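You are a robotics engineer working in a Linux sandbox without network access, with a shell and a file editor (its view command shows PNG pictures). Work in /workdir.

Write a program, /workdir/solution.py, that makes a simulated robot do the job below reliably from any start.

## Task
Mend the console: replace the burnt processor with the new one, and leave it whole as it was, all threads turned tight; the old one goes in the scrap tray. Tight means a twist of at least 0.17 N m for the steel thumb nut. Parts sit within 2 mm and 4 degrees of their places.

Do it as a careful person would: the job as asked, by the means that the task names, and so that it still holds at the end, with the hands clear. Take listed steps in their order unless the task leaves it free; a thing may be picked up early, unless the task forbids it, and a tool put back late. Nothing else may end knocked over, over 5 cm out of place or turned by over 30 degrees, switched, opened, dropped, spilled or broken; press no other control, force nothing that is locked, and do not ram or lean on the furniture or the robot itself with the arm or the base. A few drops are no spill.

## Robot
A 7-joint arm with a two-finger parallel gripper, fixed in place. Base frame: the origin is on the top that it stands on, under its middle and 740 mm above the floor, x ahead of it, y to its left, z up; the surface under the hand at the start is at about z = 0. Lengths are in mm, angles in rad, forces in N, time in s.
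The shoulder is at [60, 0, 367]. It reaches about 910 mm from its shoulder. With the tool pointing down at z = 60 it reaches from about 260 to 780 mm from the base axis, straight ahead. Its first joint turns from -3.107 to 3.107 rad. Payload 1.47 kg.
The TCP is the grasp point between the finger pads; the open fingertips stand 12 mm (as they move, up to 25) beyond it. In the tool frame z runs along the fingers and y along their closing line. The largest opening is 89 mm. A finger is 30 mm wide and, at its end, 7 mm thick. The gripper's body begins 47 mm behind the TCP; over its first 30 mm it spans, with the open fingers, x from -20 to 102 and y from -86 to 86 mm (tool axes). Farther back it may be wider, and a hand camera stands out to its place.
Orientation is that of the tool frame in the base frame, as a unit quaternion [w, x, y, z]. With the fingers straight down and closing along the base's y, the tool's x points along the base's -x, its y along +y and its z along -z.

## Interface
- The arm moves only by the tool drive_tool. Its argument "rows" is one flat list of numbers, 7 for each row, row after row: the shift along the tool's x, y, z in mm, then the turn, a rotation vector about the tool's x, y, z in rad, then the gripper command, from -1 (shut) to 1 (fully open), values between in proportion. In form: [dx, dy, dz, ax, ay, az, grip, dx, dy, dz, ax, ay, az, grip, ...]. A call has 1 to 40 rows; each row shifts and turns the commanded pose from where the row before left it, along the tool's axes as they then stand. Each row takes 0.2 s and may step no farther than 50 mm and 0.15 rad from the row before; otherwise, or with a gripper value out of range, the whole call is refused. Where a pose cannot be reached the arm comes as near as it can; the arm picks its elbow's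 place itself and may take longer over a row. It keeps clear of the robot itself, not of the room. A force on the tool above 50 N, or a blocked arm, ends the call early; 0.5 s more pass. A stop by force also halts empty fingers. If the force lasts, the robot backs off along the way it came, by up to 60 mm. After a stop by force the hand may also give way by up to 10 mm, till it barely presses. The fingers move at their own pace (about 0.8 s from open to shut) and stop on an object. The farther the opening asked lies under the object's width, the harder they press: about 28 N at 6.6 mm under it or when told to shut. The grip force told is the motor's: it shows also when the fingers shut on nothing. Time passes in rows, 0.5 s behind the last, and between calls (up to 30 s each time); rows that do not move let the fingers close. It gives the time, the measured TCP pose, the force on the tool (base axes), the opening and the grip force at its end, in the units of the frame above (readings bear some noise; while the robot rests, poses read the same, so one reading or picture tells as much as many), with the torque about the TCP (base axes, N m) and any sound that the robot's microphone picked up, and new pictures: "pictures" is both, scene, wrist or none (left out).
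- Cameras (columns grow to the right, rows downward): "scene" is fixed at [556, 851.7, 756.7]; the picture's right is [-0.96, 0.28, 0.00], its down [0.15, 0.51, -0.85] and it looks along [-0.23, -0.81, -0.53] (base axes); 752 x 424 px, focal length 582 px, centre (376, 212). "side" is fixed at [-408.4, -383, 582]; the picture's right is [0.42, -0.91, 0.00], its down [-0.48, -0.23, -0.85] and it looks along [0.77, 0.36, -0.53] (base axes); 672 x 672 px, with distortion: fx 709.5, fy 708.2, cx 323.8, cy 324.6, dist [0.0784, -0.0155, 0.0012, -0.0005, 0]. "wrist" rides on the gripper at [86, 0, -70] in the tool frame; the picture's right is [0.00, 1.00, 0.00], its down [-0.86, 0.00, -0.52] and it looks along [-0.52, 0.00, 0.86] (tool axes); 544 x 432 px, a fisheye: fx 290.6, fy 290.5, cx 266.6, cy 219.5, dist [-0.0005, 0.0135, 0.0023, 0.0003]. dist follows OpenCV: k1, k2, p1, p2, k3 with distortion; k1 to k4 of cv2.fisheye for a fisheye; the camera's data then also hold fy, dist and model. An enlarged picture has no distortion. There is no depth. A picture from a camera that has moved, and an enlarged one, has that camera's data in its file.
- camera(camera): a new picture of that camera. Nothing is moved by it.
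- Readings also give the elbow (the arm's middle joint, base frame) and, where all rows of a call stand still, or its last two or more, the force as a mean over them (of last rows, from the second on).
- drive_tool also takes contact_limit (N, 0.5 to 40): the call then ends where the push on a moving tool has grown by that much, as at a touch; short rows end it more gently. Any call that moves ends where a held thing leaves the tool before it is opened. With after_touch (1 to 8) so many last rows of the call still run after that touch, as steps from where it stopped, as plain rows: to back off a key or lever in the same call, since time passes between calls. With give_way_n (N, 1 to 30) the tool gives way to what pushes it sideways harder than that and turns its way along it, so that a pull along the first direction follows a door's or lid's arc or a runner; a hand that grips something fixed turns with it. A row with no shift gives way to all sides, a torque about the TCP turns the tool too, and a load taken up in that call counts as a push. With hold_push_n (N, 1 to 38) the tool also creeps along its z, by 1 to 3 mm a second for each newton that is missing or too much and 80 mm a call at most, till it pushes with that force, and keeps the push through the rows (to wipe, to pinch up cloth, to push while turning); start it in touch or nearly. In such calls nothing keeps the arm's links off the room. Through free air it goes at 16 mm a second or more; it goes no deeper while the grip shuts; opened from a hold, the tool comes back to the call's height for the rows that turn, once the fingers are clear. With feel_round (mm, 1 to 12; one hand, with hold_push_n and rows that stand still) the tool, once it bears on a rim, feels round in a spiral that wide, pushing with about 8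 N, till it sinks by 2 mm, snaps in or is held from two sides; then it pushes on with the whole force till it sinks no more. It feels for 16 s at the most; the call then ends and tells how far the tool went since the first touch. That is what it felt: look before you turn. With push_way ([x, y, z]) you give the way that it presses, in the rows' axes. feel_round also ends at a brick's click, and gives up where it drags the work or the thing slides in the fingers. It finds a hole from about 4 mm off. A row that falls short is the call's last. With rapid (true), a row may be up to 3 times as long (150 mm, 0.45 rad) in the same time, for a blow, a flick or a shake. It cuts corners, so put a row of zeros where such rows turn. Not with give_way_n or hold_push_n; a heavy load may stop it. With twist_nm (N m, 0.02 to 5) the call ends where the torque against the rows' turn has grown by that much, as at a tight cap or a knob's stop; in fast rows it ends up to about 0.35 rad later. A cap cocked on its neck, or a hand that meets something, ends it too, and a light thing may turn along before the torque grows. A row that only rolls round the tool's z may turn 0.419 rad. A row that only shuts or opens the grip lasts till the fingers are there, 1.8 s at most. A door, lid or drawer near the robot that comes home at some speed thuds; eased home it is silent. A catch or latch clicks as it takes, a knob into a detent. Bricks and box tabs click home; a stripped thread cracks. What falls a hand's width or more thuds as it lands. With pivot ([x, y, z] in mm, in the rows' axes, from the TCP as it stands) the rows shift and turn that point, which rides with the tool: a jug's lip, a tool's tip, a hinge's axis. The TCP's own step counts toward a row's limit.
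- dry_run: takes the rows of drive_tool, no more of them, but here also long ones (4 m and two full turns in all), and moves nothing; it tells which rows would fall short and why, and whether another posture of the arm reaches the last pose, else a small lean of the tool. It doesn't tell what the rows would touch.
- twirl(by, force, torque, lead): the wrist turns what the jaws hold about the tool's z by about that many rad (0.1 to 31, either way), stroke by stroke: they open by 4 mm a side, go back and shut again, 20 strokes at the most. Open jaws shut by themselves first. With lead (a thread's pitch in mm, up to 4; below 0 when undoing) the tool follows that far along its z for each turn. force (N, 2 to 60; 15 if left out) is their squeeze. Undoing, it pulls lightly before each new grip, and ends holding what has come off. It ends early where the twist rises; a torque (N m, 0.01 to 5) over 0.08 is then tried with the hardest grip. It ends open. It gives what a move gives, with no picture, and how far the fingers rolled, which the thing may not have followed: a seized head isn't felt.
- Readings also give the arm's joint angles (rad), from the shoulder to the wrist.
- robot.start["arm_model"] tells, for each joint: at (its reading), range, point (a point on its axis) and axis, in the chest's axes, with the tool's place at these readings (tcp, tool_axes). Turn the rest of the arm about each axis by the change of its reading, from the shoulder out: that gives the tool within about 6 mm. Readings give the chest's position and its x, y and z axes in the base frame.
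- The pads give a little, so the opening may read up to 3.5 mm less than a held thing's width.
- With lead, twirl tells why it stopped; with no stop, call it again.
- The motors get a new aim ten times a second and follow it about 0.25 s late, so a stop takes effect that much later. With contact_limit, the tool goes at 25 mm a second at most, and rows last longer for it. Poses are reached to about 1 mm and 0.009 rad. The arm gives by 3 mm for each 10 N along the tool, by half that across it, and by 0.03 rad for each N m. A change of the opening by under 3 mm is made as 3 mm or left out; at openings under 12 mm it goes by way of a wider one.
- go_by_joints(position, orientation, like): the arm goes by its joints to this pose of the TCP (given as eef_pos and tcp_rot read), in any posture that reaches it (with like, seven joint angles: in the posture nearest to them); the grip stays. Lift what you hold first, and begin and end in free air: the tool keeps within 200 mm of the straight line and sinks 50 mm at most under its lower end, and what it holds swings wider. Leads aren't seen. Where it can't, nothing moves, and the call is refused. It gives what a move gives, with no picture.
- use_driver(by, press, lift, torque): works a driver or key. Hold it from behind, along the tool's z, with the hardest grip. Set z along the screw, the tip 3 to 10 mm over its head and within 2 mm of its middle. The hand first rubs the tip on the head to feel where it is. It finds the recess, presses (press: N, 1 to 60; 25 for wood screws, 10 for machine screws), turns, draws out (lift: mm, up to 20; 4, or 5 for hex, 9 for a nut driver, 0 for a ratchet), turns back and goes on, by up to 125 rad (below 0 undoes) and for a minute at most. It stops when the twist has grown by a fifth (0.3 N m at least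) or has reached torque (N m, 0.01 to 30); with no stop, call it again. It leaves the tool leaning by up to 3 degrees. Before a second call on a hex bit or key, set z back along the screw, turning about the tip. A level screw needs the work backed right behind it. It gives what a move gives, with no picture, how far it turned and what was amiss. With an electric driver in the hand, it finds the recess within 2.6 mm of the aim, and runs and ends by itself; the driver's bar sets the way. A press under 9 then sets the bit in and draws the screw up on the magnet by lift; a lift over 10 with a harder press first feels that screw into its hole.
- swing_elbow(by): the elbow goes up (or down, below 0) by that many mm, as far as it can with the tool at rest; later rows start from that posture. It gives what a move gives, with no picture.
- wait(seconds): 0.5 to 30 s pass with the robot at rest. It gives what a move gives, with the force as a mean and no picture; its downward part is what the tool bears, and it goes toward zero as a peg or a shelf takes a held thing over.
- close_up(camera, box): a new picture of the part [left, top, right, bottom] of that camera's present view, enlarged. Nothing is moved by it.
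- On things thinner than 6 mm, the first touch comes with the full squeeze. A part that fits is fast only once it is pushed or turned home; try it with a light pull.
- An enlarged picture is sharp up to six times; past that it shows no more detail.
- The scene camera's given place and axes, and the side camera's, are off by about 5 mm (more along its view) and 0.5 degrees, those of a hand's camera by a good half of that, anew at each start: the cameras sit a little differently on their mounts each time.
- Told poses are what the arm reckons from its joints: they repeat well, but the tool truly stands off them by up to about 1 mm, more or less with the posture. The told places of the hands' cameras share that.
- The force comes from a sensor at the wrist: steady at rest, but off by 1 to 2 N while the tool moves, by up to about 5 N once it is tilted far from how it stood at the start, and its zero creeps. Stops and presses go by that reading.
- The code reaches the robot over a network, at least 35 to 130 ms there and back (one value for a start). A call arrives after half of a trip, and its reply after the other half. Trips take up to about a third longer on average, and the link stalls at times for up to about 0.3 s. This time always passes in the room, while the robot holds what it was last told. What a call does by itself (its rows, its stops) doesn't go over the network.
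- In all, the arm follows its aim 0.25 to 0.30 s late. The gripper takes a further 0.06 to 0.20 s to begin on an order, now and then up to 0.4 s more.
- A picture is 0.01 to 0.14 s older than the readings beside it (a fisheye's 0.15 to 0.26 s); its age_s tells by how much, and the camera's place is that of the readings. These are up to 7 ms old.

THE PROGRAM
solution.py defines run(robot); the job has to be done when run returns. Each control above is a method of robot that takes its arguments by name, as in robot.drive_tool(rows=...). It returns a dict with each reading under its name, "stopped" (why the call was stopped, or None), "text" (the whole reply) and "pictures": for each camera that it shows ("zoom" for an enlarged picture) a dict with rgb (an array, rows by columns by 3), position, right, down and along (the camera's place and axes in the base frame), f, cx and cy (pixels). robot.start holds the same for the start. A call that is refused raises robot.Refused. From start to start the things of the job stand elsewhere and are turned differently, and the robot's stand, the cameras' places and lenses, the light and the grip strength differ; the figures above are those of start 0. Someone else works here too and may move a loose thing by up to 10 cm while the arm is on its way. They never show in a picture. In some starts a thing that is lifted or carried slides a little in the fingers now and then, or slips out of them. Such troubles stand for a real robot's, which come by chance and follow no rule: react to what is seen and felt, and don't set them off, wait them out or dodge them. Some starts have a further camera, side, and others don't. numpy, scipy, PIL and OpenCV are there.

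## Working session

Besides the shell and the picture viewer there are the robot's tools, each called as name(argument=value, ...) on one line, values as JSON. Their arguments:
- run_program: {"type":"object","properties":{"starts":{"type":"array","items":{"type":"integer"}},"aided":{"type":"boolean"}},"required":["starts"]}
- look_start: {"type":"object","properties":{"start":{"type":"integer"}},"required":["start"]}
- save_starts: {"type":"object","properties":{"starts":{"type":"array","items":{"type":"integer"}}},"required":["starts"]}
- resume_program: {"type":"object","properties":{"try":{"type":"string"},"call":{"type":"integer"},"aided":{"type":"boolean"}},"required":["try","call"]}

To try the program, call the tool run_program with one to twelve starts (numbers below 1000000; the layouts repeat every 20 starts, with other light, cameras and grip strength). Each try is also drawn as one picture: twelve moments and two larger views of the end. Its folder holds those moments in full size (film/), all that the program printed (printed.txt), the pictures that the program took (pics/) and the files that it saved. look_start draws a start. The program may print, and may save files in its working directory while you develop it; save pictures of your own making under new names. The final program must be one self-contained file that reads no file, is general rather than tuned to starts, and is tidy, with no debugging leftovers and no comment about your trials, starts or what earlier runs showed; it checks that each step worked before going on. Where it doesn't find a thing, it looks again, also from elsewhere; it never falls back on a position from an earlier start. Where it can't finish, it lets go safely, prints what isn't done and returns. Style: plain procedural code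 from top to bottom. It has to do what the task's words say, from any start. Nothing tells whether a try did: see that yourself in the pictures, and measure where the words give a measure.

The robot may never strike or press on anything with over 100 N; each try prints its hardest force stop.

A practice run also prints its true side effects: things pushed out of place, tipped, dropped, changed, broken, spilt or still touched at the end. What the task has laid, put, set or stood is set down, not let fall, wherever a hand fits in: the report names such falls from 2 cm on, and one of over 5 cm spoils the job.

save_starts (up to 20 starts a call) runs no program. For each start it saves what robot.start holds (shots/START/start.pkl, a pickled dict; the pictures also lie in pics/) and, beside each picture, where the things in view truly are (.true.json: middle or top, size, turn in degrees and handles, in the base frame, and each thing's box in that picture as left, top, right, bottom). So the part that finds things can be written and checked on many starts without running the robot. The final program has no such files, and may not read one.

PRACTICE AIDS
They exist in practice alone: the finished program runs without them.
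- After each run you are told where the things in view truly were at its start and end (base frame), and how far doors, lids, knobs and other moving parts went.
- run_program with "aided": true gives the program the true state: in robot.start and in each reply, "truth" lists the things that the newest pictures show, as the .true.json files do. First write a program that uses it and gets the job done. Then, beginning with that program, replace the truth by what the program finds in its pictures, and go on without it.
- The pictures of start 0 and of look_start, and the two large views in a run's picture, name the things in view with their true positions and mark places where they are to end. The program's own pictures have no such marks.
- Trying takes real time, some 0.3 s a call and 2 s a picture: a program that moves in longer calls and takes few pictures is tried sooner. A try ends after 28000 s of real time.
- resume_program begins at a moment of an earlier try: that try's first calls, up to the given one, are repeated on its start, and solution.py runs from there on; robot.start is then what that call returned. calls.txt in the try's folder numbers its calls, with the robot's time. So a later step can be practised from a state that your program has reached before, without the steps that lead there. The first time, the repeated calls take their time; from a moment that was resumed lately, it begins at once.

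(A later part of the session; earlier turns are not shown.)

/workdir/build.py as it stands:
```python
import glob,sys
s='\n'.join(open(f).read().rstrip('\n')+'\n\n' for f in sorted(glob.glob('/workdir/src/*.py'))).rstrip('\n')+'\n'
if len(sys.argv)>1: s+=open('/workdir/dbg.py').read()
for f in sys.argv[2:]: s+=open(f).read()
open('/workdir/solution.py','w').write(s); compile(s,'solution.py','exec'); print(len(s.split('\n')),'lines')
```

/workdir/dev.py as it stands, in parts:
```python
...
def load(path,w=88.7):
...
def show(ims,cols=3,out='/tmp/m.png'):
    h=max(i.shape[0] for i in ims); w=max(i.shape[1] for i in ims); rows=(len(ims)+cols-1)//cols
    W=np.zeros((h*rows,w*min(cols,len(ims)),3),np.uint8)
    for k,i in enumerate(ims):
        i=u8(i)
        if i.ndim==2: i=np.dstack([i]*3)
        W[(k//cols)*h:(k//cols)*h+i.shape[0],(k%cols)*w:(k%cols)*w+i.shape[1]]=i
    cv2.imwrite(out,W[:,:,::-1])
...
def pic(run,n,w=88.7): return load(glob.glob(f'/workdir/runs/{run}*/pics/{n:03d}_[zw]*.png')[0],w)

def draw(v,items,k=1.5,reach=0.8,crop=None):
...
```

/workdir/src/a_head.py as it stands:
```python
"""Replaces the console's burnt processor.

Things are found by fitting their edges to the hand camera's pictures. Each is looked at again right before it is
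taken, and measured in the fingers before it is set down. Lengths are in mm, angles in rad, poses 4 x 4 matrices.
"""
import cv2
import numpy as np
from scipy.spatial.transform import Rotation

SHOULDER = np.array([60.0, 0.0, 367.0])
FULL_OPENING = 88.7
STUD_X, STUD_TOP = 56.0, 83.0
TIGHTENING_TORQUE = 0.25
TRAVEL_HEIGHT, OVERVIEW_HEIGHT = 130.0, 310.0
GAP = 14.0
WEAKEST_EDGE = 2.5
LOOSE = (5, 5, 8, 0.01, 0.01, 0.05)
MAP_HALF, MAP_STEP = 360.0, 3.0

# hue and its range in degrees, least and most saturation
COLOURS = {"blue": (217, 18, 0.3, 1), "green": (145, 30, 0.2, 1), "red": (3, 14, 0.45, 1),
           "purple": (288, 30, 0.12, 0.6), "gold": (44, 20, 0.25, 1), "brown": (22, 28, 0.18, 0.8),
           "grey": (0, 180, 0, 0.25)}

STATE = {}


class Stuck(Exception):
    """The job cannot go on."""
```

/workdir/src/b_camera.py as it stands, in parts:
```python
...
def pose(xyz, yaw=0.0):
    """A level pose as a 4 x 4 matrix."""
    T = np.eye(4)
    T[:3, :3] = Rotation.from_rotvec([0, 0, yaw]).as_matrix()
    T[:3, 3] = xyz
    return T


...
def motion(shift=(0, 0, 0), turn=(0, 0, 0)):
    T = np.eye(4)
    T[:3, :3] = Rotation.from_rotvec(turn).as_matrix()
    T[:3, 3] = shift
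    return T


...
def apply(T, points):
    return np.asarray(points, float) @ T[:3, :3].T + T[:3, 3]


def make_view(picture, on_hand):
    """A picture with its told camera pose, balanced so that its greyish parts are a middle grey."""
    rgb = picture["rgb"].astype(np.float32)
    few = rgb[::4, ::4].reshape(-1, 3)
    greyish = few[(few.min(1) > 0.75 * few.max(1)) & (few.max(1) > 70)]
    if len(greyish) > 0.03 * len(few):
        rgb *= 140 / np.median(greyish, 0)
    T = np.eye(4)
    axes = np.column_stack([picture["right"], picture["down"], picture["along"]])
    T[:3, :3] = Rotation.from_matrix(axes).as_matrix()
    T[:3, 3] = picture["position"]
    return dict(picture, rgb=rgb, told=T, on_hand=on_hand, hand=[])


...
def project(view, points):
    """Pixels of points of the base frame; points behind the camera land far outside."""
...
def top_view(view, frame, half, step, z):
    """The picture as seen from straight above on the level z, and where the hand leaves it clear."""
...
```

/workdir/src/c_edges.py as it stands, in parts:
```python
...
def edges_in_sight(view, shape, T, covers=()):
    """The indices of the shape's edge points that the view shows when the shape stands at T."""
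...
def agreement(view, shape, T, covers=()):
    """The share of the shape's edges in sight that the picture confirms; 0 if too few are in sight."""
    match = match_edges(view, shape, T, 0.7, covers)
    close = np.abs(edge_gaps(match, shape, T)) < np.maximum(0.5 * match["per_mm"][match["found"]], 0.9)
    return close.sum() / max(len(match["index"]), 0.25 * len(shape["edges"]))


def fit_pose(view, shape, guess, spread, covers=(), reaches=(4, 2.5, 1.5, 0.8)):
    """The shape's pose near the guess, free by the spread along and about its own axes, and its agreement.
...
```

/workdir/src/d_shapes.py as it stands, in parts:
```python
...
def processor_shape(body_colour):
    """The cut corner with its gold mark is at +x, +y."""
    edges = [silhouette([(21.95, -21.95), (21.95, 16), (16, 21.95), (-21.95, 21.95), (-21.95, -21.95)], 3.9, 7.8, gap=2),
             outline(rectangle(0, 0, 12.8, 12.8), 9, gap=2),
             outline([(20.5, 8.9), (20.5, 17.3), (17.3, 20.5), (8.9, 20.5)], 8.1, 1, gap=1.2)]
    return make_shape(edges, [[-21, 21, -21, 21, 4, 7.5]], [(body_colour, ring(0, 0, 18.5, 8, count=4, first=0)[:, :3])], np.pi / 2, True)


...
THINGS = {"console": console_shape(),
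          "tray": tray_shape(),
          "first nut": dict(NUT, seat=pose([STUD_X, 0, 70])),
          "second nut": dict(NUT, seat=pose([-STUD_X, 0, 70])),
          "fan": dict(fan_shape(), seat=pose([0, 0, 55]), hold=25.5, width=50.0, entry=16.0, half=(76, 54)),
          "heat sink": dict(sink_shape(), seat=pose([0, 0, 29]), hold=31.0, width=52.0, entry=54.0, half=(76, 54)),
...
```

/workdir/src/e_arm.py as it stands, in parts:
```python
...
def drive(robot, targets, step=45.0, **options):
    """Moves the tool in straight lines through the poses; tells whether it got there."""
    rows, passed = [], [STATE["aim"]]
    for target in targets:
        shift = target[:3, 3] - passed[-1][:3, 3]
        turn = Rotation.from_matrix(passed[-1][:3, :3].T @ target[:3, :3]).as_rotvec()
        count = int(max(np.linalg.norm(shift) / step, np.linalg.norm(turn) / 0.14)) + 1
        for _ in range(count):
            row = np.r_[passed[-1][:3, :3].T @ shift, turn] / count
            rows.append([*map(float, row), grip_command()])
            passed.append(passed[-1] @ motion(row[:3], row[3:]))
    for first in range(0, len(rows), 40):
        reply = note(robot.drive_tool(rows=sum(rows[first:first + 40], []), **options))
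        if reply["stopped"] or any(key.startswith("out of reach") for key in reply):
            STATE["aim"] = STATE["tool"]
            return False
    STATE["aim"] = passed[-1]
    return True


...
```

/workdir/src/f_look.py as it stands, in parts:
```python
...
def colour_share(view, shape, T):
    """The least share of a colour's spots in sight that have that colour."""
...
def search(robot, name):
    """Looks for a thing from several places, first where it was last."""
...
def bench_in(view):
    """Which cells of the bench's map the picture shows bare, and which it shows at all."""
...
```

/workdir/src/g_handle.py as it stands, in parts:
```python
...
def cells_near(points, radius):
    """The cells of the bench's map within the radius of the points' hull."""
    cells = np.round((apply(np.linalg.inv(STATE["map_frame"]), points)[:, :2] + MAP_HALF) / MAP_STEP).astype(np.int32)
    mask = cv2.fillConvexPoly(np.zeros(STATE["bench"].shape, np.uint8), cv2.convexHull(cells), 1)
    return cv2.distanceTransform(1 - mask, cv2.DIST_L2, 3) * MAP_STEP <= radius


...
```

View /tmp/m.png

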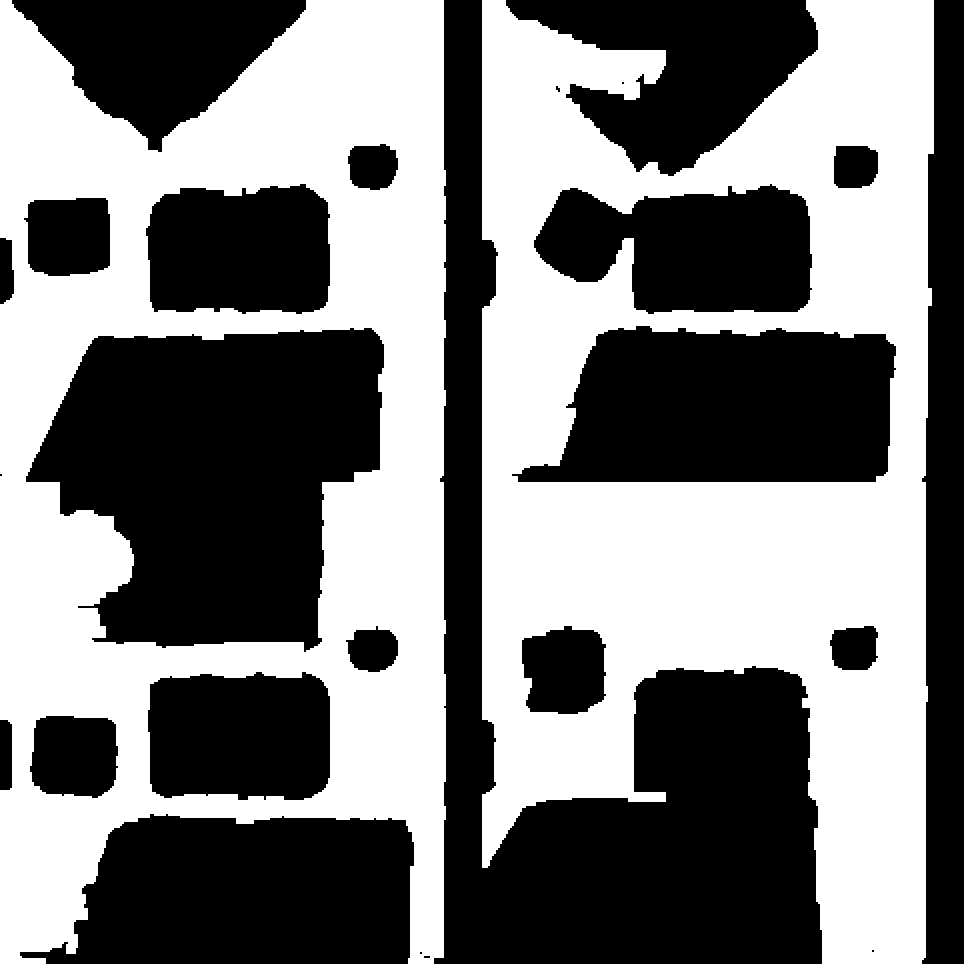

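View /workdir/runs/009_start0/film.png

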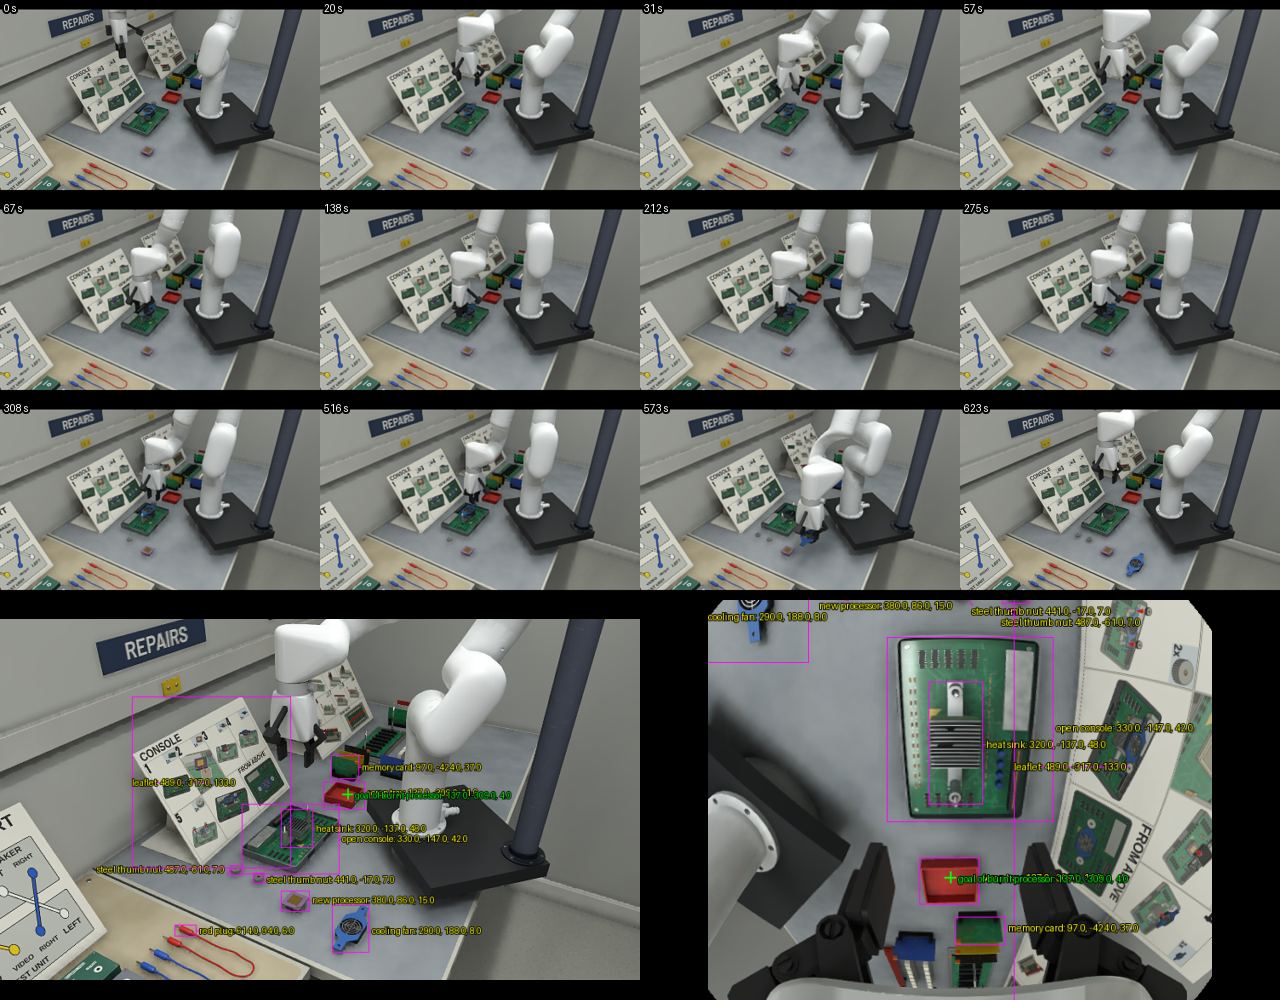

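```bash
cd /workdir && cat > /tmp/a.py <<'E'
exec(open('/workdir/dev.py').read())
STATE['mount_error']=motion([-1.21,-2.25,-1.2],np.array([-0.2,1.4,0.1])/1000)
STATE['map_frame']=pose([320.9,-136.4,0],np.radians(44.9)); STATE['held']=None
ims=[]
for n,xy in ((193,(302.4,137.2)),(196,(334.3,169)),(199,(277.1,175.5))):
    v=pic('009_start0',n,50)
    v['hand'].append((THINGS['fan']['boxes'],v['tool']@motion([0,-1,25.5],[np.pi,0,0])))
    bare,seen=bench_in(v)
    rgb,_=top_view(v,STATE['map_frame'],(MAP_HALF,MAP_HALF),MAP_STEP,0)
    STATE['bench']=bare
    near=cells_near(apply(pose([*xy,0],np.radians(44.9)),THINGS['fan']['edges'][:,:3]),12)
    im=rgb.copy(); im[~seen]*=0.4; im[near&seen&~bare]=(255,0,0); im[near&bare,1]+=40
    ims+= [v['rgb'],cv2.resize(im[::-1][:140,100:],None,fx=3,fy=3,interpolation=cv2.INTER_NEAREST)]
show(ims,2)
E
python3 /tmp/a.py; cat x_short.py
```

```text
def take_off(robot, name):
    r = robot.dry_run(rows=[0, 0, 50, 0, 0, 0, 1, 900, 0, 0, 0, 0, 0, 1]); _log(repr({k: v for k, v in r.items() if k != 'truth'}))
    r = robot.dry_run(rows=[0, 0, 50, 0, 0, 0, 1]); _log(repr({k: v for k, v in r.items() if k != 'truth'}))
    raise Stuck("short")
```

View /tmp/m.png

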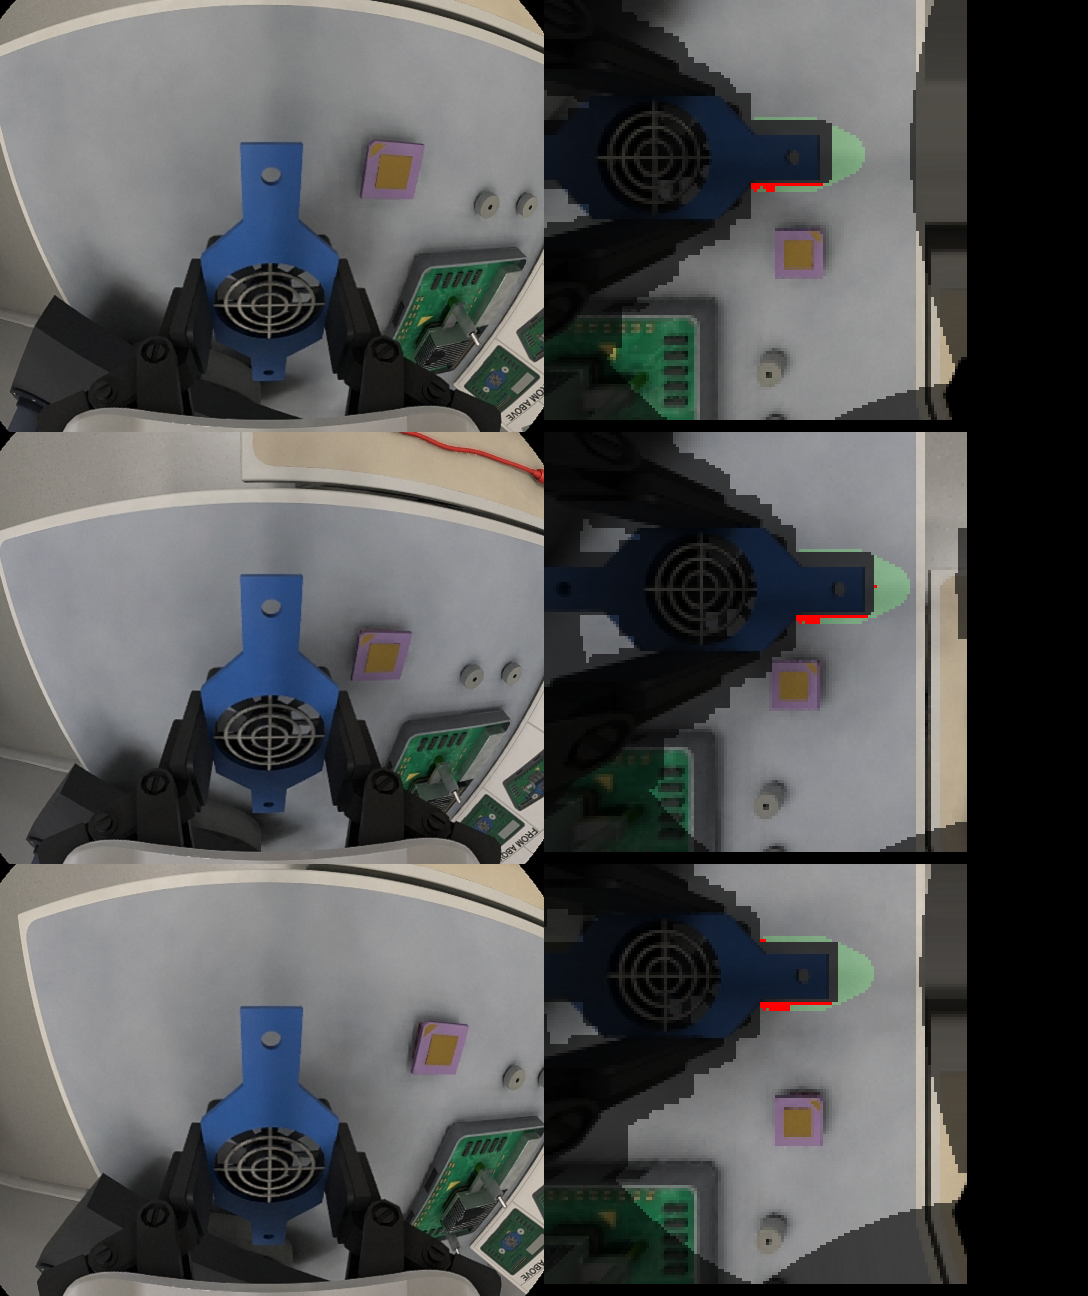

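```bash
cd /workdir && awk '/> put_on new processor/,/< put_on new processor/' runs/009_start6/log.txt | cut -c1-230; grep calibrate runs/009_start6/log.txt; sed -n 1,3p runs/009_start6/calls.txt; grep -n "close_up" runs/009_start6/calls.txt | awk -F: '$1>270 && $1<345' | cut -c1-100; ls runs/009_start6/pics | grep png | tr '\n' ' '
```

```text
 264  727.0 > put_on new processor
 264  727.0 .> pick new processor
 267  732.5 ....< sight new processor P(733.5,439.0,10.0 y45.0 t0.0) = P(733.9,439.0,10.0 y45.0 t0.0) q[0.41, 0.38, 0.38, 0.37, 0.99, 0.99]
 267  732.5 ...< locate new processor = P(733.9,439.0,10.0 y45.0 t0.0) q[0.41, 0.38, 0.38, 0.37, 0.99, 0.99] T[734.0, 440.0, 15.0]y-135.0t0
 278  748.6 ...< line_up H(733.9,439.0,58.3 h45.0 l28.6) = None err [ 0.29 -0.23  0.58] [5. 8. 4.]
 279  750.5 ...< lower 20.58 4 = -0.12 H(733.9,439.5,38.2 h45.3 l28.6) F[0.1, 0.3, 0.0] 
 279  750.5 ..< reach_for new processor = P(733.9,439.0,10.0 y45.0 t0.0) 
 282  753.4 ...< measure_held [2 2 0.20] = True [-13.49   0.86  24.51] [  -6. -495.    2.] w44.0 q[0.94]
 283  758.1 ...< lower -92.00 6 = 1.00 H(734.1,438.9,131.0 h45.3 l28.3) F[0.3, 0.1, -0.6] [230.42 83.09 0.00]
 283  758.1 ..< lift new processor P(733.9,439.0,10.0 y45.0 t0.0) = True 
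 283  758.1 .< pick new processor = True 
 283  758.1 .> park new processor
 283  758.1 ..< free_place new processor [] = P(515.6,247.3,0.0 y45.1 t0.0) 
 288  763.1 ...< measure_held  = True [-13.22   0.81  24.2 ] [  -8. -490.    2.] w44.0 q[0.98]
 291  771.6 ....! drive_tool {'contact_limit': 3} [514.8, 248.8, 28.4] w44.0 F[-0.1, 0.0, 0.2] j[ 0.3 -0.3] stopped in row 9: the force on the tool changed by as much as was asked; the commanded pose now lies on the row's line, as
 291  771.6 ...< lower 16 3 = 2.90 H(514.8,248.8,28.4 h45.3 l28.3) F[-0.1, 0.0, 0.2] [162.84 -19.10 0.00]
 293  777.8 ...< lower -101.70 6 = 1.00 H(514.8,247.9,131.0 h45.3 l28.3) F[0.4, -0.1, -0.3] 
 293  777.8 ..< set_down P(515.6,247.3,0.0 y45.1 t0.0) = True 
 293  777.8 .< park new processor = True 
 293  777.8 .> pick new processor
 296  780.8 ....< sight new processor P(515.1,248.2,0.8 y45.1 t0.2) = P(514.8,248.3,-0.0 y45.3 t0.0) q[1.0, 0.7, 0.69, 0.65, 1.0, 1.0]
 296  780.8 ...< locate new processor = P(514.8,248.3,-0.0 y45.3 t0.0) q[1.0, 0.7, 0.69, 0.65, 1.0, 1.0] T[515.0, 249.0, 5.0]y-135.0t0
 307  797.1 ...< line_up H(514.8,248.3,44.4 h45.3 l0.0) = None err [ 0.19 -0.56 -0.3 ] [ 1. -2. -0.]
 308  798.8 ...< lower 19.70 4 = 0.80 H(514.7,248.3,25.2 h45.2 l0.1) F[0.3, -0.2, -0.3] 
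 308  798.8 ..< reach_for new processor = P(514.8,248.3,-0.0 y45.3 t0.0) 
 311  801.7 ...< measure_held [2 2 0.20] = True [ 0.35  0.57 25.02] [ 4. -4. -4.] w44.0 q[0.3, 0.44, 0.62, 0.72, 0.5, 0.41]
 312  807.1 ...< lower -104.80 6 = -0.30 H(514.9,248.2,129.7 h45.3 l0.1) F[0.3, 0.0, -0.5] [162.31 84.76 0.01]
 312  807.1 ..< lift new processor P(514.8,248.3,-0.0 y45.3 t0.0) = True 
 312  807.1 .< pick new processor = True 
 312  807.1 .> put_on_seat new processor
 315  810.1 ..< sight console P(674.7,215.7,-0.1 y45.1 t0.0) = P(674.6,215.7,0.0 y45.1 t0.0) q[0.89]
 317  811.4 ..< measure_held  = True [ 0.33  0.9  24.67] [ 4. -3. -4.] w44.0 q[0.21, 0.51, 0.59, 0.64, 0.37, 0.33]
 320  817.0 ..< sight console P(674.6,215.7,0.0 y45.1 t0.0) = P(674.9,215.7,0.1 y45.0 t0.1) q[0.86]
 322  818.4 ..< measure_held  = True [ 0.27  0.53 24.51] [ 3. -4. -4.] w44.0 q[0.29, 0.5, 0.64, 0.66, 0.43, 0.35]
 330  827.7 ..< line_up H(674.2,215.8,51.6 h44.8 l0.2) = None err [-0.18 -0.15  0.24] [ 0.  3. -3.]
 331  829.5 ...! drive_tool {'contact_limit': 4} [673.9, 215.6, 45.2] w44.0 F[0.2, 0.2, 0.4] j[ 0.2 -0.3] stopped in row 6: the force on the tool changed by as much as was asked; the commanded pose now lies on the row's line, as f
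 331  829.5 ..< lower 10.24 4 = 3.64 H(673.9,215.6,45.2 h44.8 l0.1) F[0.2, 0.2, 0.4] [0.45 0.64 0.00]
 332  831.8 ..! drive_tool {'hold_push_n': 15} [674.4, 215.8, 45.0] w44.0 F[-9.2, -2.3, 14.3] j[ 0.2 -0.3] 
 334  837.6 ..< lower -85.10 6 = -8.70 H(673.7,215.3,121.3 h44.7 l0.1) F[0.3, 0.1, -0.2] 
 334  837.6 .< put_on_seat new processor = True 
 337  840.0 ...< sight console P(674.9,215.7,0.1 y45.0 t0.0) = P(674.7,215.7,0.0 y45.1 t0.0) q[0.87]
 339  841.4 ...< sight_on_seat new processor = None q[0.94, 0.94, 0.55] T[675.0, 216.0, 25.0]y-135.0t0
 341  842.8 ...< sight new processor P(674.9,215.7,20.1 y45.0 t0.0) = P(675.0,215.6,20.1 y45.0 t0.3) q[0.41, 0.75, 0.54, 0.5, 0.46, 0.55]
 341  842.8 ..< locate new processor = P(675.0,215.6,20.1 y45.0 t0.3) q[0.41, 0.75, 0.54, 0.5, 0.46, 0.55] T[675.0, 216.0, 25.0]y-135.0t0
 341  842.8 .< sits_right new processor = True 
 341  842.8 < put_on new processor = None 
   3   17.5 > calibrate 
  15   39.1 < calibrate  = None [ 0.15 -0.92 -0.9 ] [-5.4  5.3  2.6] P(674.8,215.7,0.0 y45.1 t0.0) T[675.0, 216.0, 62.0]y-135.0t0
1 16.3 s drive_tool
2 17.5 s wait
3 17.6 s close_up
282:282 753.6 s close_up
288:288 763.2 s close_up
296:296 780.9 s close_up
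311:311 801.8 s close_up
315:315 810.2 s close_up
317:317 811.6 s close_up
320:320 817.2 s close_up
322:322 818.6 s close_up
337:337 840.2 s close_up
339:339 841.5 s close_up
341:341 843.0 s close_up
344:344 847.9 s close_up
000_scene.png 000_side.png 000_wrist.png 004_zoom.png 008_zoom.png 012_zoom.png 016_zoom.png 019_zoom.png 024_wrist.png 026_zoom.png 030_wrist.png 032_zoom.png 036_wrist.png 040_zoom.png 042_zoom.png 056_zoom.png 059_zoom.png 069_zoom.png 071_zoom.png 086_zoom.png 090_wrist.png 092_zoom.png 101_zoom.png 104_zoom.png 107_zoom.png 119_zoom.png 121_zoom.png 139_zoom.png 141_zoom.png 153_zoom.png 157_wrist.png 159_zoom.png 168_zoom.png 171_zoom.png 173_zoom.png 188_zoom.png 193_wrist.png 196_wrist.png 198_zoom.png 206_zoom.png 209_zoom.png 211_zoom.png 224_zoom.png 228_wrist.png 231_wrist.png 234_wrist.png 237_wrist.png 241_wrist.png 244_wrist.png 246_zoom.png 254_zoom.png 257_zoom.png 259_zoom.png 274_zoom.png 278_zoom.png 280_zoom.png 289_zoom.png 292_zoom.png 295_zoom.png 310_zoom.png 315_wrist.png 317_zoom.png 325_zoom.png 340_zoom.png 345_zoom.png 347_zoom.png 350_zoom.png 352_zoom.png 367_zoom.png 369_zoom.png 371_zoom.png 374_zoom.png 385_zoom.png 389_zoom.png 391_zoom.png 394_zoom.png 396_zoom.png 408_zoom.png 410_zoom.png 414_zoom.png 429_zoom.png 433_zoom.png 435_zoom.png 438_zoom.png 440_zoom.png 456_zoom.png 458_zoom.png 461_zoom.png 476_zoom.png 480_zoom.png 482_zoom.png 485_zoom.png 487_zoom.png 498_zoom.png 500_zoom.png 503_zoom.png 505_zoom.png 522_zoom.png 524_zoom.png 538_zoom.png 540_zoom.png 551_zoom.png 553_zoom.png 556_zoom.png 572_zoom.png 576_zoom.png 578_zoom.png 581_zoom.png 583_zoom.png 593_zoom.png 595_zoom.png 598_zoom.png 600_zoom.png 617_zoom.png 619_zoom.png 632_zoom.png 634_zoom.png 644_zoom.png 646_zoom.png 649_zoom.png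 651_zoom.png 660_zoom.png 662_zoom.png 665_zoom.png 668_zoom.png 
```

```bash
cd /workdir && cat >> dev.py <<'E'
import re
def picfiles(run):
    d=glob.glob(f'/workdir/runs/{run}')[0]
    calls=[int(l.split()[0]) for l in open(d+'/calls.txt') if l.split()[-1] in('close_up','camera')]
    files=[f for f in sorted(glob.glob(d+'/pics/*.png'),key=lambda f:int(f.split('/')[-1].split('_')[0])) if '/000_' not in f]
    return dict(zip(calls,files))
def picc(run,call,w=88.7):
    m=picfiles(run); return load(m[max(c for c in m if c<=call)],w)
def use_cal(run):
    l=[l for l in open(f'/workdir/runs/{run}/log.txt') if '< calibrate' in l][0]
    a,b=[np.array(x.split(),float) for x in re.findall(r'\[([^\]]*)\]',l)[:2]]
    STATE['mount_error']=motion(a,b/1000); return P(l)
def P(l):
    x,y,z,yw=map(float,re.search(r'P\(([-\d.]+),([-\d.]+),([-\d.]+) y([-\d.]+)',l).groups()); return pose([x,y,z],np.radians(yw))
E
cat > /tmp/a.py <<'E'
exec(open('/workdir/dev.py').read())
r='009_start6'; C=use_cal(r); sh=THINGS['new processor']
ims=[]
for n,w,T in ((296,58,P('P(514.8,248.3,0 y45.3')),(311,44,P('P(514.8,248.3,0 y45.3')),(322,44,None),(339,54,P('P(675,215.7,20 y45.1'))):
    v=picc(r,n,w)
    if T is None: T=v['tool']@motion([0.27,0.53,24.5],[np.pi,0,0])
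    ims+=[draw(v,[(sh,T)],1)]
    print(n,agreement(v,sh,T),colour_share(v,sh,T),len(edges_in_sight(v,sh,T)))
    print([round(fit_pose(v,sh,T@pose([0,0,0],k*np.pi/2),LOOSE)[1],2) for k in range(4)])
show(ims,2)
E
python3 /tmp/a.py
```

```text
296 1.0 1.0 156
[np.float64(1.0), np.float64(0.78), np.float64(0.78), np.float64(0.79)]
311 0.6330935251798561 1.0 139
[np.float64(0.76), np.float64(0.72), np.float64(0.71), np.float64(0.73)]
322 0.49640287769784175 1.0 139
[np.float64(0.73), np.float64(0.7), np.float64(0.7), np.float64(0.73)]
339 0.9426751592356688 0.0 157
[np.float64(0.94), np.float64(0.77), np.float64(0.77), np.float64(0.78)]
```

View /tmp/m.png

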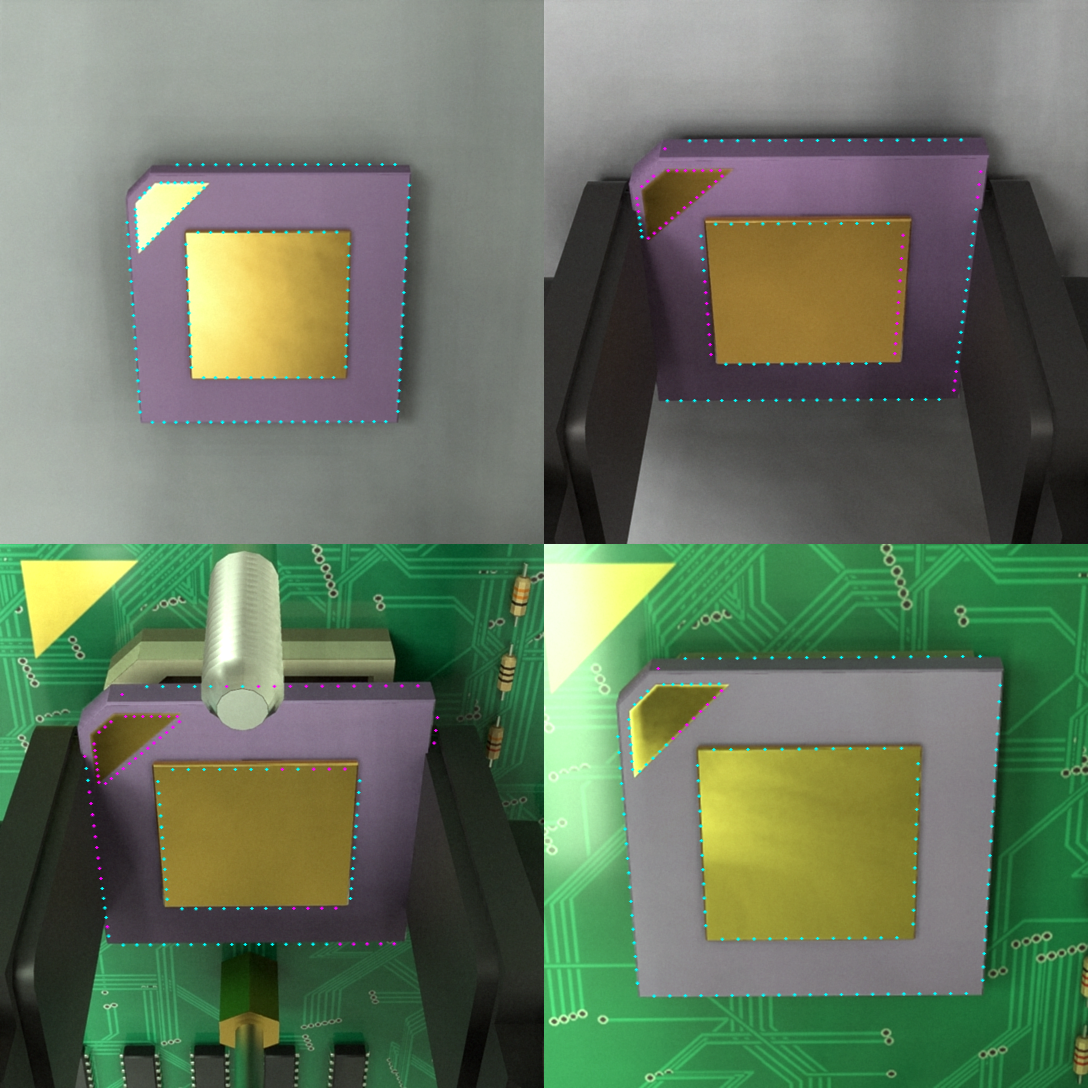

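```bash
cd /workdir && cat > /tmp/a.py <<'E'
exec(open('/workdir/dev.py').read())
for r in ('009_start6','009_start0','009_start18'):
    m=picfiles(r); print(r)
    out=[]
    for c,f in [(0,f'runs/{r}/pics/000_wrist.png')]+list(m.items())[:60:2]:
        rgb=cv2.imread(f)[:,:,::-1].astype(np.float32)
        few=rgb[::4,::4].reshape(-1,3); g=few[(few.min(1)>0.75*few.max(1))&(few.max(1)>70)]
        out.append(f"{c}{f[-8]}:{np.median(g,0).astype(int).tolist()}{len(g)/len(few):.1f}/m{few.mean():.0f}")
    print(' '.join(out))
E
python3 /tmp/a.py 2>&1 | tr -d ' ' | sed 's/\/m\([0-9]*\)/\/m\1 /g' | cut -c1-1500
```

```text
009_start6
0r:[148,140,127]0.7/m1143 z:[180,172,162]0.8/m1509 z:[158,150,140]0.7/m11615 z:[165,159,146]0.7/m12420 z:[188,177,170]1.0/m17625 z:[138,130,123]0.5/m10931 z:[167,159,148]0.7/m11644 z:[174,166,155]0.7/m12155 z:[159,152,142]0.7/m11170 z:[127,118,102]0.3/m6476 z:[118,112,106]0.6/m8687 z:[158,155,140]0.6/m112100 z:[149,145,131]0.6/m104118 z:[174,171,154]0.6/m125131 z:[109,108,92]0.2/m57137 z:[120,115,105]0.6/m85148 z:[164,158,145]0.6/m119165 z:[141,137,125]0.3/m76172 r:[149,143,135]0.7/m112182 z:[155,148,140]0.9/m134187 z:[158,156,142]0.4/m97203 r:[141,134,125]0.6/m100209 r:[134,128,120]0.6/m95215 r:[153,146,138]0.8/m119220 z:[150,142,135]0.7/m109231 z:[168,162,148]0.6/m122247 z:[138,127,109]0.1/m49253 z:[113,108,101]0.2/m63264 z:[84,78,72]0.0/m72282 z:[107,91,96]0.5/m78288 z:[128,116,115]0.4/m85 
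009_start0
0r:[137,145,141]0.8/m1193 z:[134,144,147]0.8/m1229 z:[115,125,127]0.7/m10715 z:[128,139,141]0.7/m11320 z:[125,134,138]1.0/m13425 z:[119,127,129]0.5/m10331 z:[118,127,128]0.5/m8746 z:[111,120,121]0.5/m8157 z:[112,121,122]0.5/m8272 z:[96,102,94]0.3/m5978 z:[90,96,94]0.3/m5589 z:[119,130,131]0.5/m100107 z:[111,121,122]0.5/m93118 z:[111,120,121]0.5/m92133 z:[91,96,91]0.3/m53139 z:[93,99,97]0.4/m64150 z:[133,144,146]0.6/m114167 z:[116,126,127]0.3/m70174 r:[139,148,147]0.7/m115179 z:[125,136,139]0.5/m91188 z:[121,131,133]0.6/m103202 z:[106,114,114]0.3/m63 
009_start18
0r:[126,120,111]0.7/m1073 z:[153,148,142]0.7/m1259 z:[136,132,126]0.7/m11215 z:[136,132,125]0.7/m10720 z:[163,156,153]1.0/m15825 z:[115,109,105]0.5/m9531 z:[131,126,120]0.5/m9049 z:[130,126,120]0.5/m8960 z:[130,125,119]0.5/m8975 z:[118,110,97]0.3/m6481 z:[113,107,99]0.4/m6892 z:[131,129,121]0.6/m104107 z:[139,137,129]0.6/m111122 z:[123,122,115]0.6/m98137 z:[112,104,92]0.3/m57143 z:[122,116,108]0.5/m78154 z:[151,147,139]0.6/m112168 z:[118,113,107]0.3/m71175 r:[161,154,148]0.7/m122181 r:[165,159,153]0.7/m123187 r:[153,146,139]0.7/m117 
```

```bash
cd /workdir && python3 - <<'E'
import re
def sub(f,a,b):
    s=open(f).read(); assert s.count(a)==1,(f,a,s.count(a)); open(f,'w').write(s.replace(a,b))
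sub('src/b_camera.py','''    """A picture with its told camera pose, balanced so that its greyish parts are a middle grey."""
    rgb = picture["rgb"].astype(np.float32)
    few = rgb[::4, ::4].reshape(-1, 3)
    greyish = few[(few.min(1) > 0.75 * few.max(1)) & (few.max(1) > 70)]
    if len(greyish) > 0.03 * len(few):
        rgb *= 140 / np.median(greyish, 0)
''','''    """A picture with its told camera pose, balanced so that its greyish parts are a middle grey.

    An enlarged picture may show too little grey, so it takes its colour cast from the last whole one.
    """
    rgb = picture["rgb"].astype(np.float32)
    few = rgb[::4, ::4].reshape(-1, 3)
    greyish = few[(few.min(1) > 0.75 * few.max(1)) & (few.max(1) > 70)]
    grey = np.median(greyish, 0) if len(greyish) > 0.03 * len(few) else np.full(3, 140.0)
    if picture.get("model") == "fisheye":
        STATE["cast"] = grey / grey.mean()
    rgb *= 140 / (grey.mean() * STATE["cast"] if on_hand else grey)
''')
sub('src/d_shapes.py','(8.9, 20.5)], 8.1, 1, gap=1.2)]','(8.9, 20.5)], 8.1, gap=1.2)]')
sub('src/e_arm.py','''    STATE["aim"] = passed[-1]
    return True
''','''    in_step = np.linalg.norm(passed[-1][:3, 3] - STATE["tool"][:3, 3]) < 3.5
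    STATE["aim"] = passed[-1] if in_step else STATE["tool"]
    return True
''')
E
cat >> dev.py <<'E'
STATE['cast']=np.ones(3)
_picc=picc
def picc(run,call,w=88.7):
    m=picfiles(run); wide=[f for c,f in m.items() if c<=call and 'wrist' in f]
    load(wide[-1] if wide else f'/workdir/runs/{run}/pics/000_wrist.png'); return _picc(run,call,w)
E
cat > /tmp/a.py <<'E'
exec(open('/workdir/dev.py').read())
r='009_start6'; C=use_cal(r); sh=THINGS['new processor']
ims=[]
for n,w,T in ((267,58,P('P(733.9,439,10 y45')),(296,58,P('P(514.8,248.3,0 y45.3')),(311,44,P('P(514.8,248.3,0 y45.3')),(317,44,None),(322,44,None),(339,54,P('P(675,215.7,20 y45.1'))):
    v=picc(r,n,w)
    if T is None: T=v['tool']@motion([0.27,0.53,24.5],[np.pi,0,0])
    cov=[(THINGS['console']['boxes'],C)]
    T2,q=fit_pose(v,sh,T,(.3,.3,3,.03,.03,.02),cov)
    ims+=[draw(v,[(sh,T2,cov)],.8)]
    print(n,q,colour_share(v,sh,T2),np.round((np.linalg.inv(T)@T2)[:3,3],2),[round(float(fit_pose(v,sh,T@pose([0,0,0],k*np.pi/2),LOOSE,cov)[1]),2) for k in range(4)])
    px=project(v,apply(T2,sh['colours'][0][1])).astype(int); print(np.round(cv2.cvtColor(v['rgb']/255,cv2.COLOR_RGB2HSV)[px[:,1],px[:,0]],2).tolist())
show(ims,3)
E
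python3 /tmp/a.py | sed 's/\(\.[0-9][0-9]\)[0-9]*/\1/g'
```

```text
267 0.98 1.0 [ 0.08  0.16 -0.11] [0.99, 0.79, 0.79, 0.78]
[[285.76, 0.18, 0.57], [291.05, 0.17, 0.60], [288.05, 0.17, 0.55], [286.97, 0.18, 0.55]]
296 1.0 1.0 [-0.03  0.   -0.  ] [1.0, 0.78, 0.78, 0.79]
[[293.39, 0.21, 0.60], [293.85, 0.20, 0.56], [295.85, 0.21, 0.52], [295.82, 0.23, 0.47]]
311 0.97 1.0 [ 0.08 -0.74 -0.12] [0.98, 0.72, 0.71, 0.73]
[[294.23, 0.21, 0.55], [312.67, 0.20, 0.25], [301.95, 0.21, 0.23], [291.76, 0.21, 0.31]]
317 0.97 1.0 [ 0.08  0.43 -0.4 ] [0.98, 0.72, 0.72, 0.75]
[[294.89, 0.23, 0.54], [311.02, 0.21, 0.15], [307.79, 0.21, 0.23], [292.10, 0.25, 0.33]]
322 0.99 0.75 [ 0.08  0.41 -0.39] [0.99, 0.73, 0.73, 0.76]
[[41.45, 0.10, 0.70], [310.23, 0.21, 0.15], [310.76, 0.21, 0.23], [299.85, 0.23, 0.31]]
339 0.99 1.0 [-0.   -0.15  0.26] [0.99, 0.77, 0.78, 0.79]
[[293.57, 0.21, 0.61], [297.17, 0.20, 0.61], [295.75, 0.23, 0.55], [293.44, 0.23, 0.56]]
```

View /tmp/m.png

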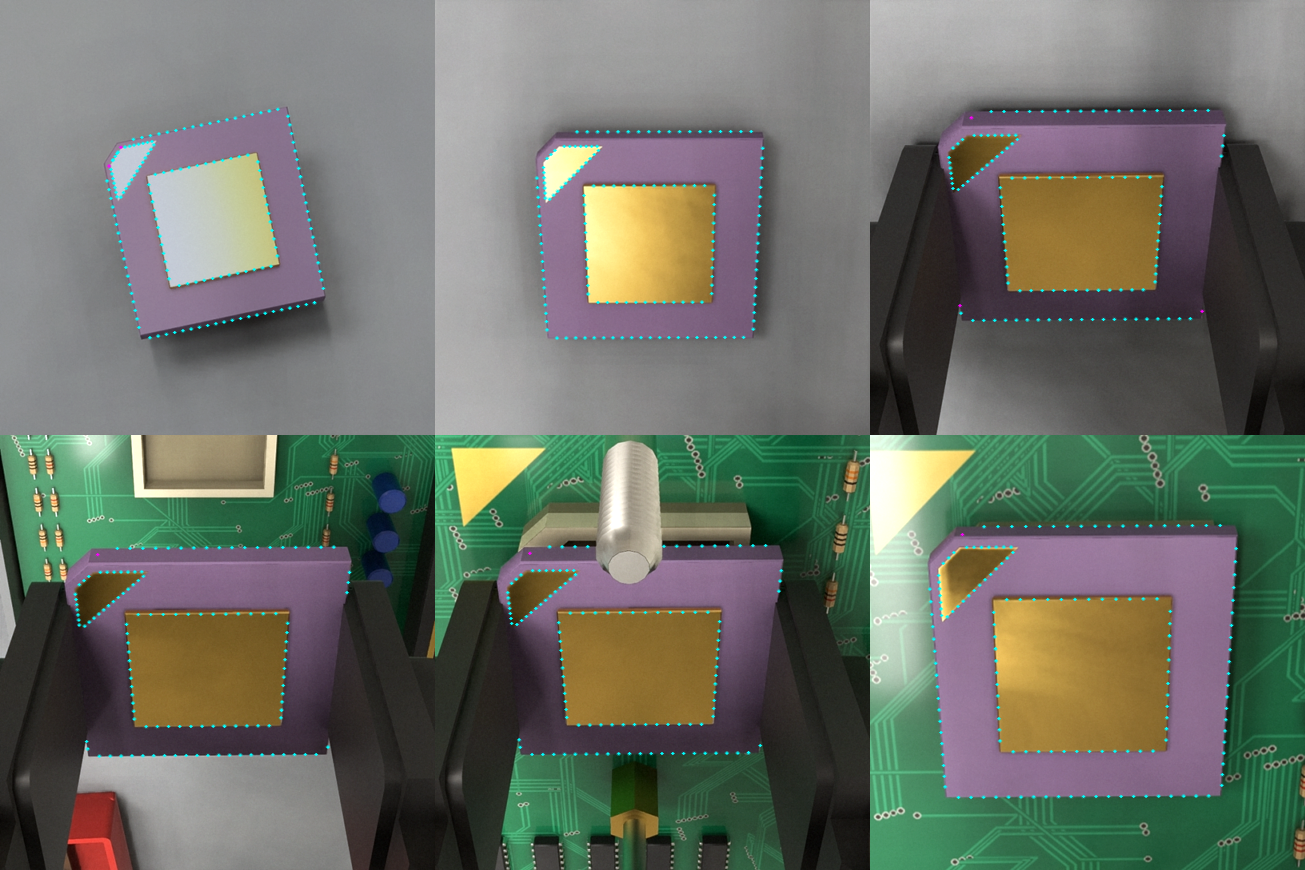

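```bash
cd /workdir && sed -i 's/"purple": (288, 30, 0.12, 0.6), "gold": (44, 20, 0.25, 1), /"purple": (295, 35, 0.1, 0.6), /' src/a_head.py && grep -n gold src/*.py; cat > x_short.py <<'E'
def take_off(robot, name):
    import pickle
    pickle.dump({k: v for k, v in STATE.items() if k != "lens"}, open("state.pkl", "wb"))
    raise Stuck("short")
E
python3 build.py debug x_short.py
```

```text
src/d_shapes.py:76:    """The cut corner with its gold mark is at +x, +y."""
1303 lines
```

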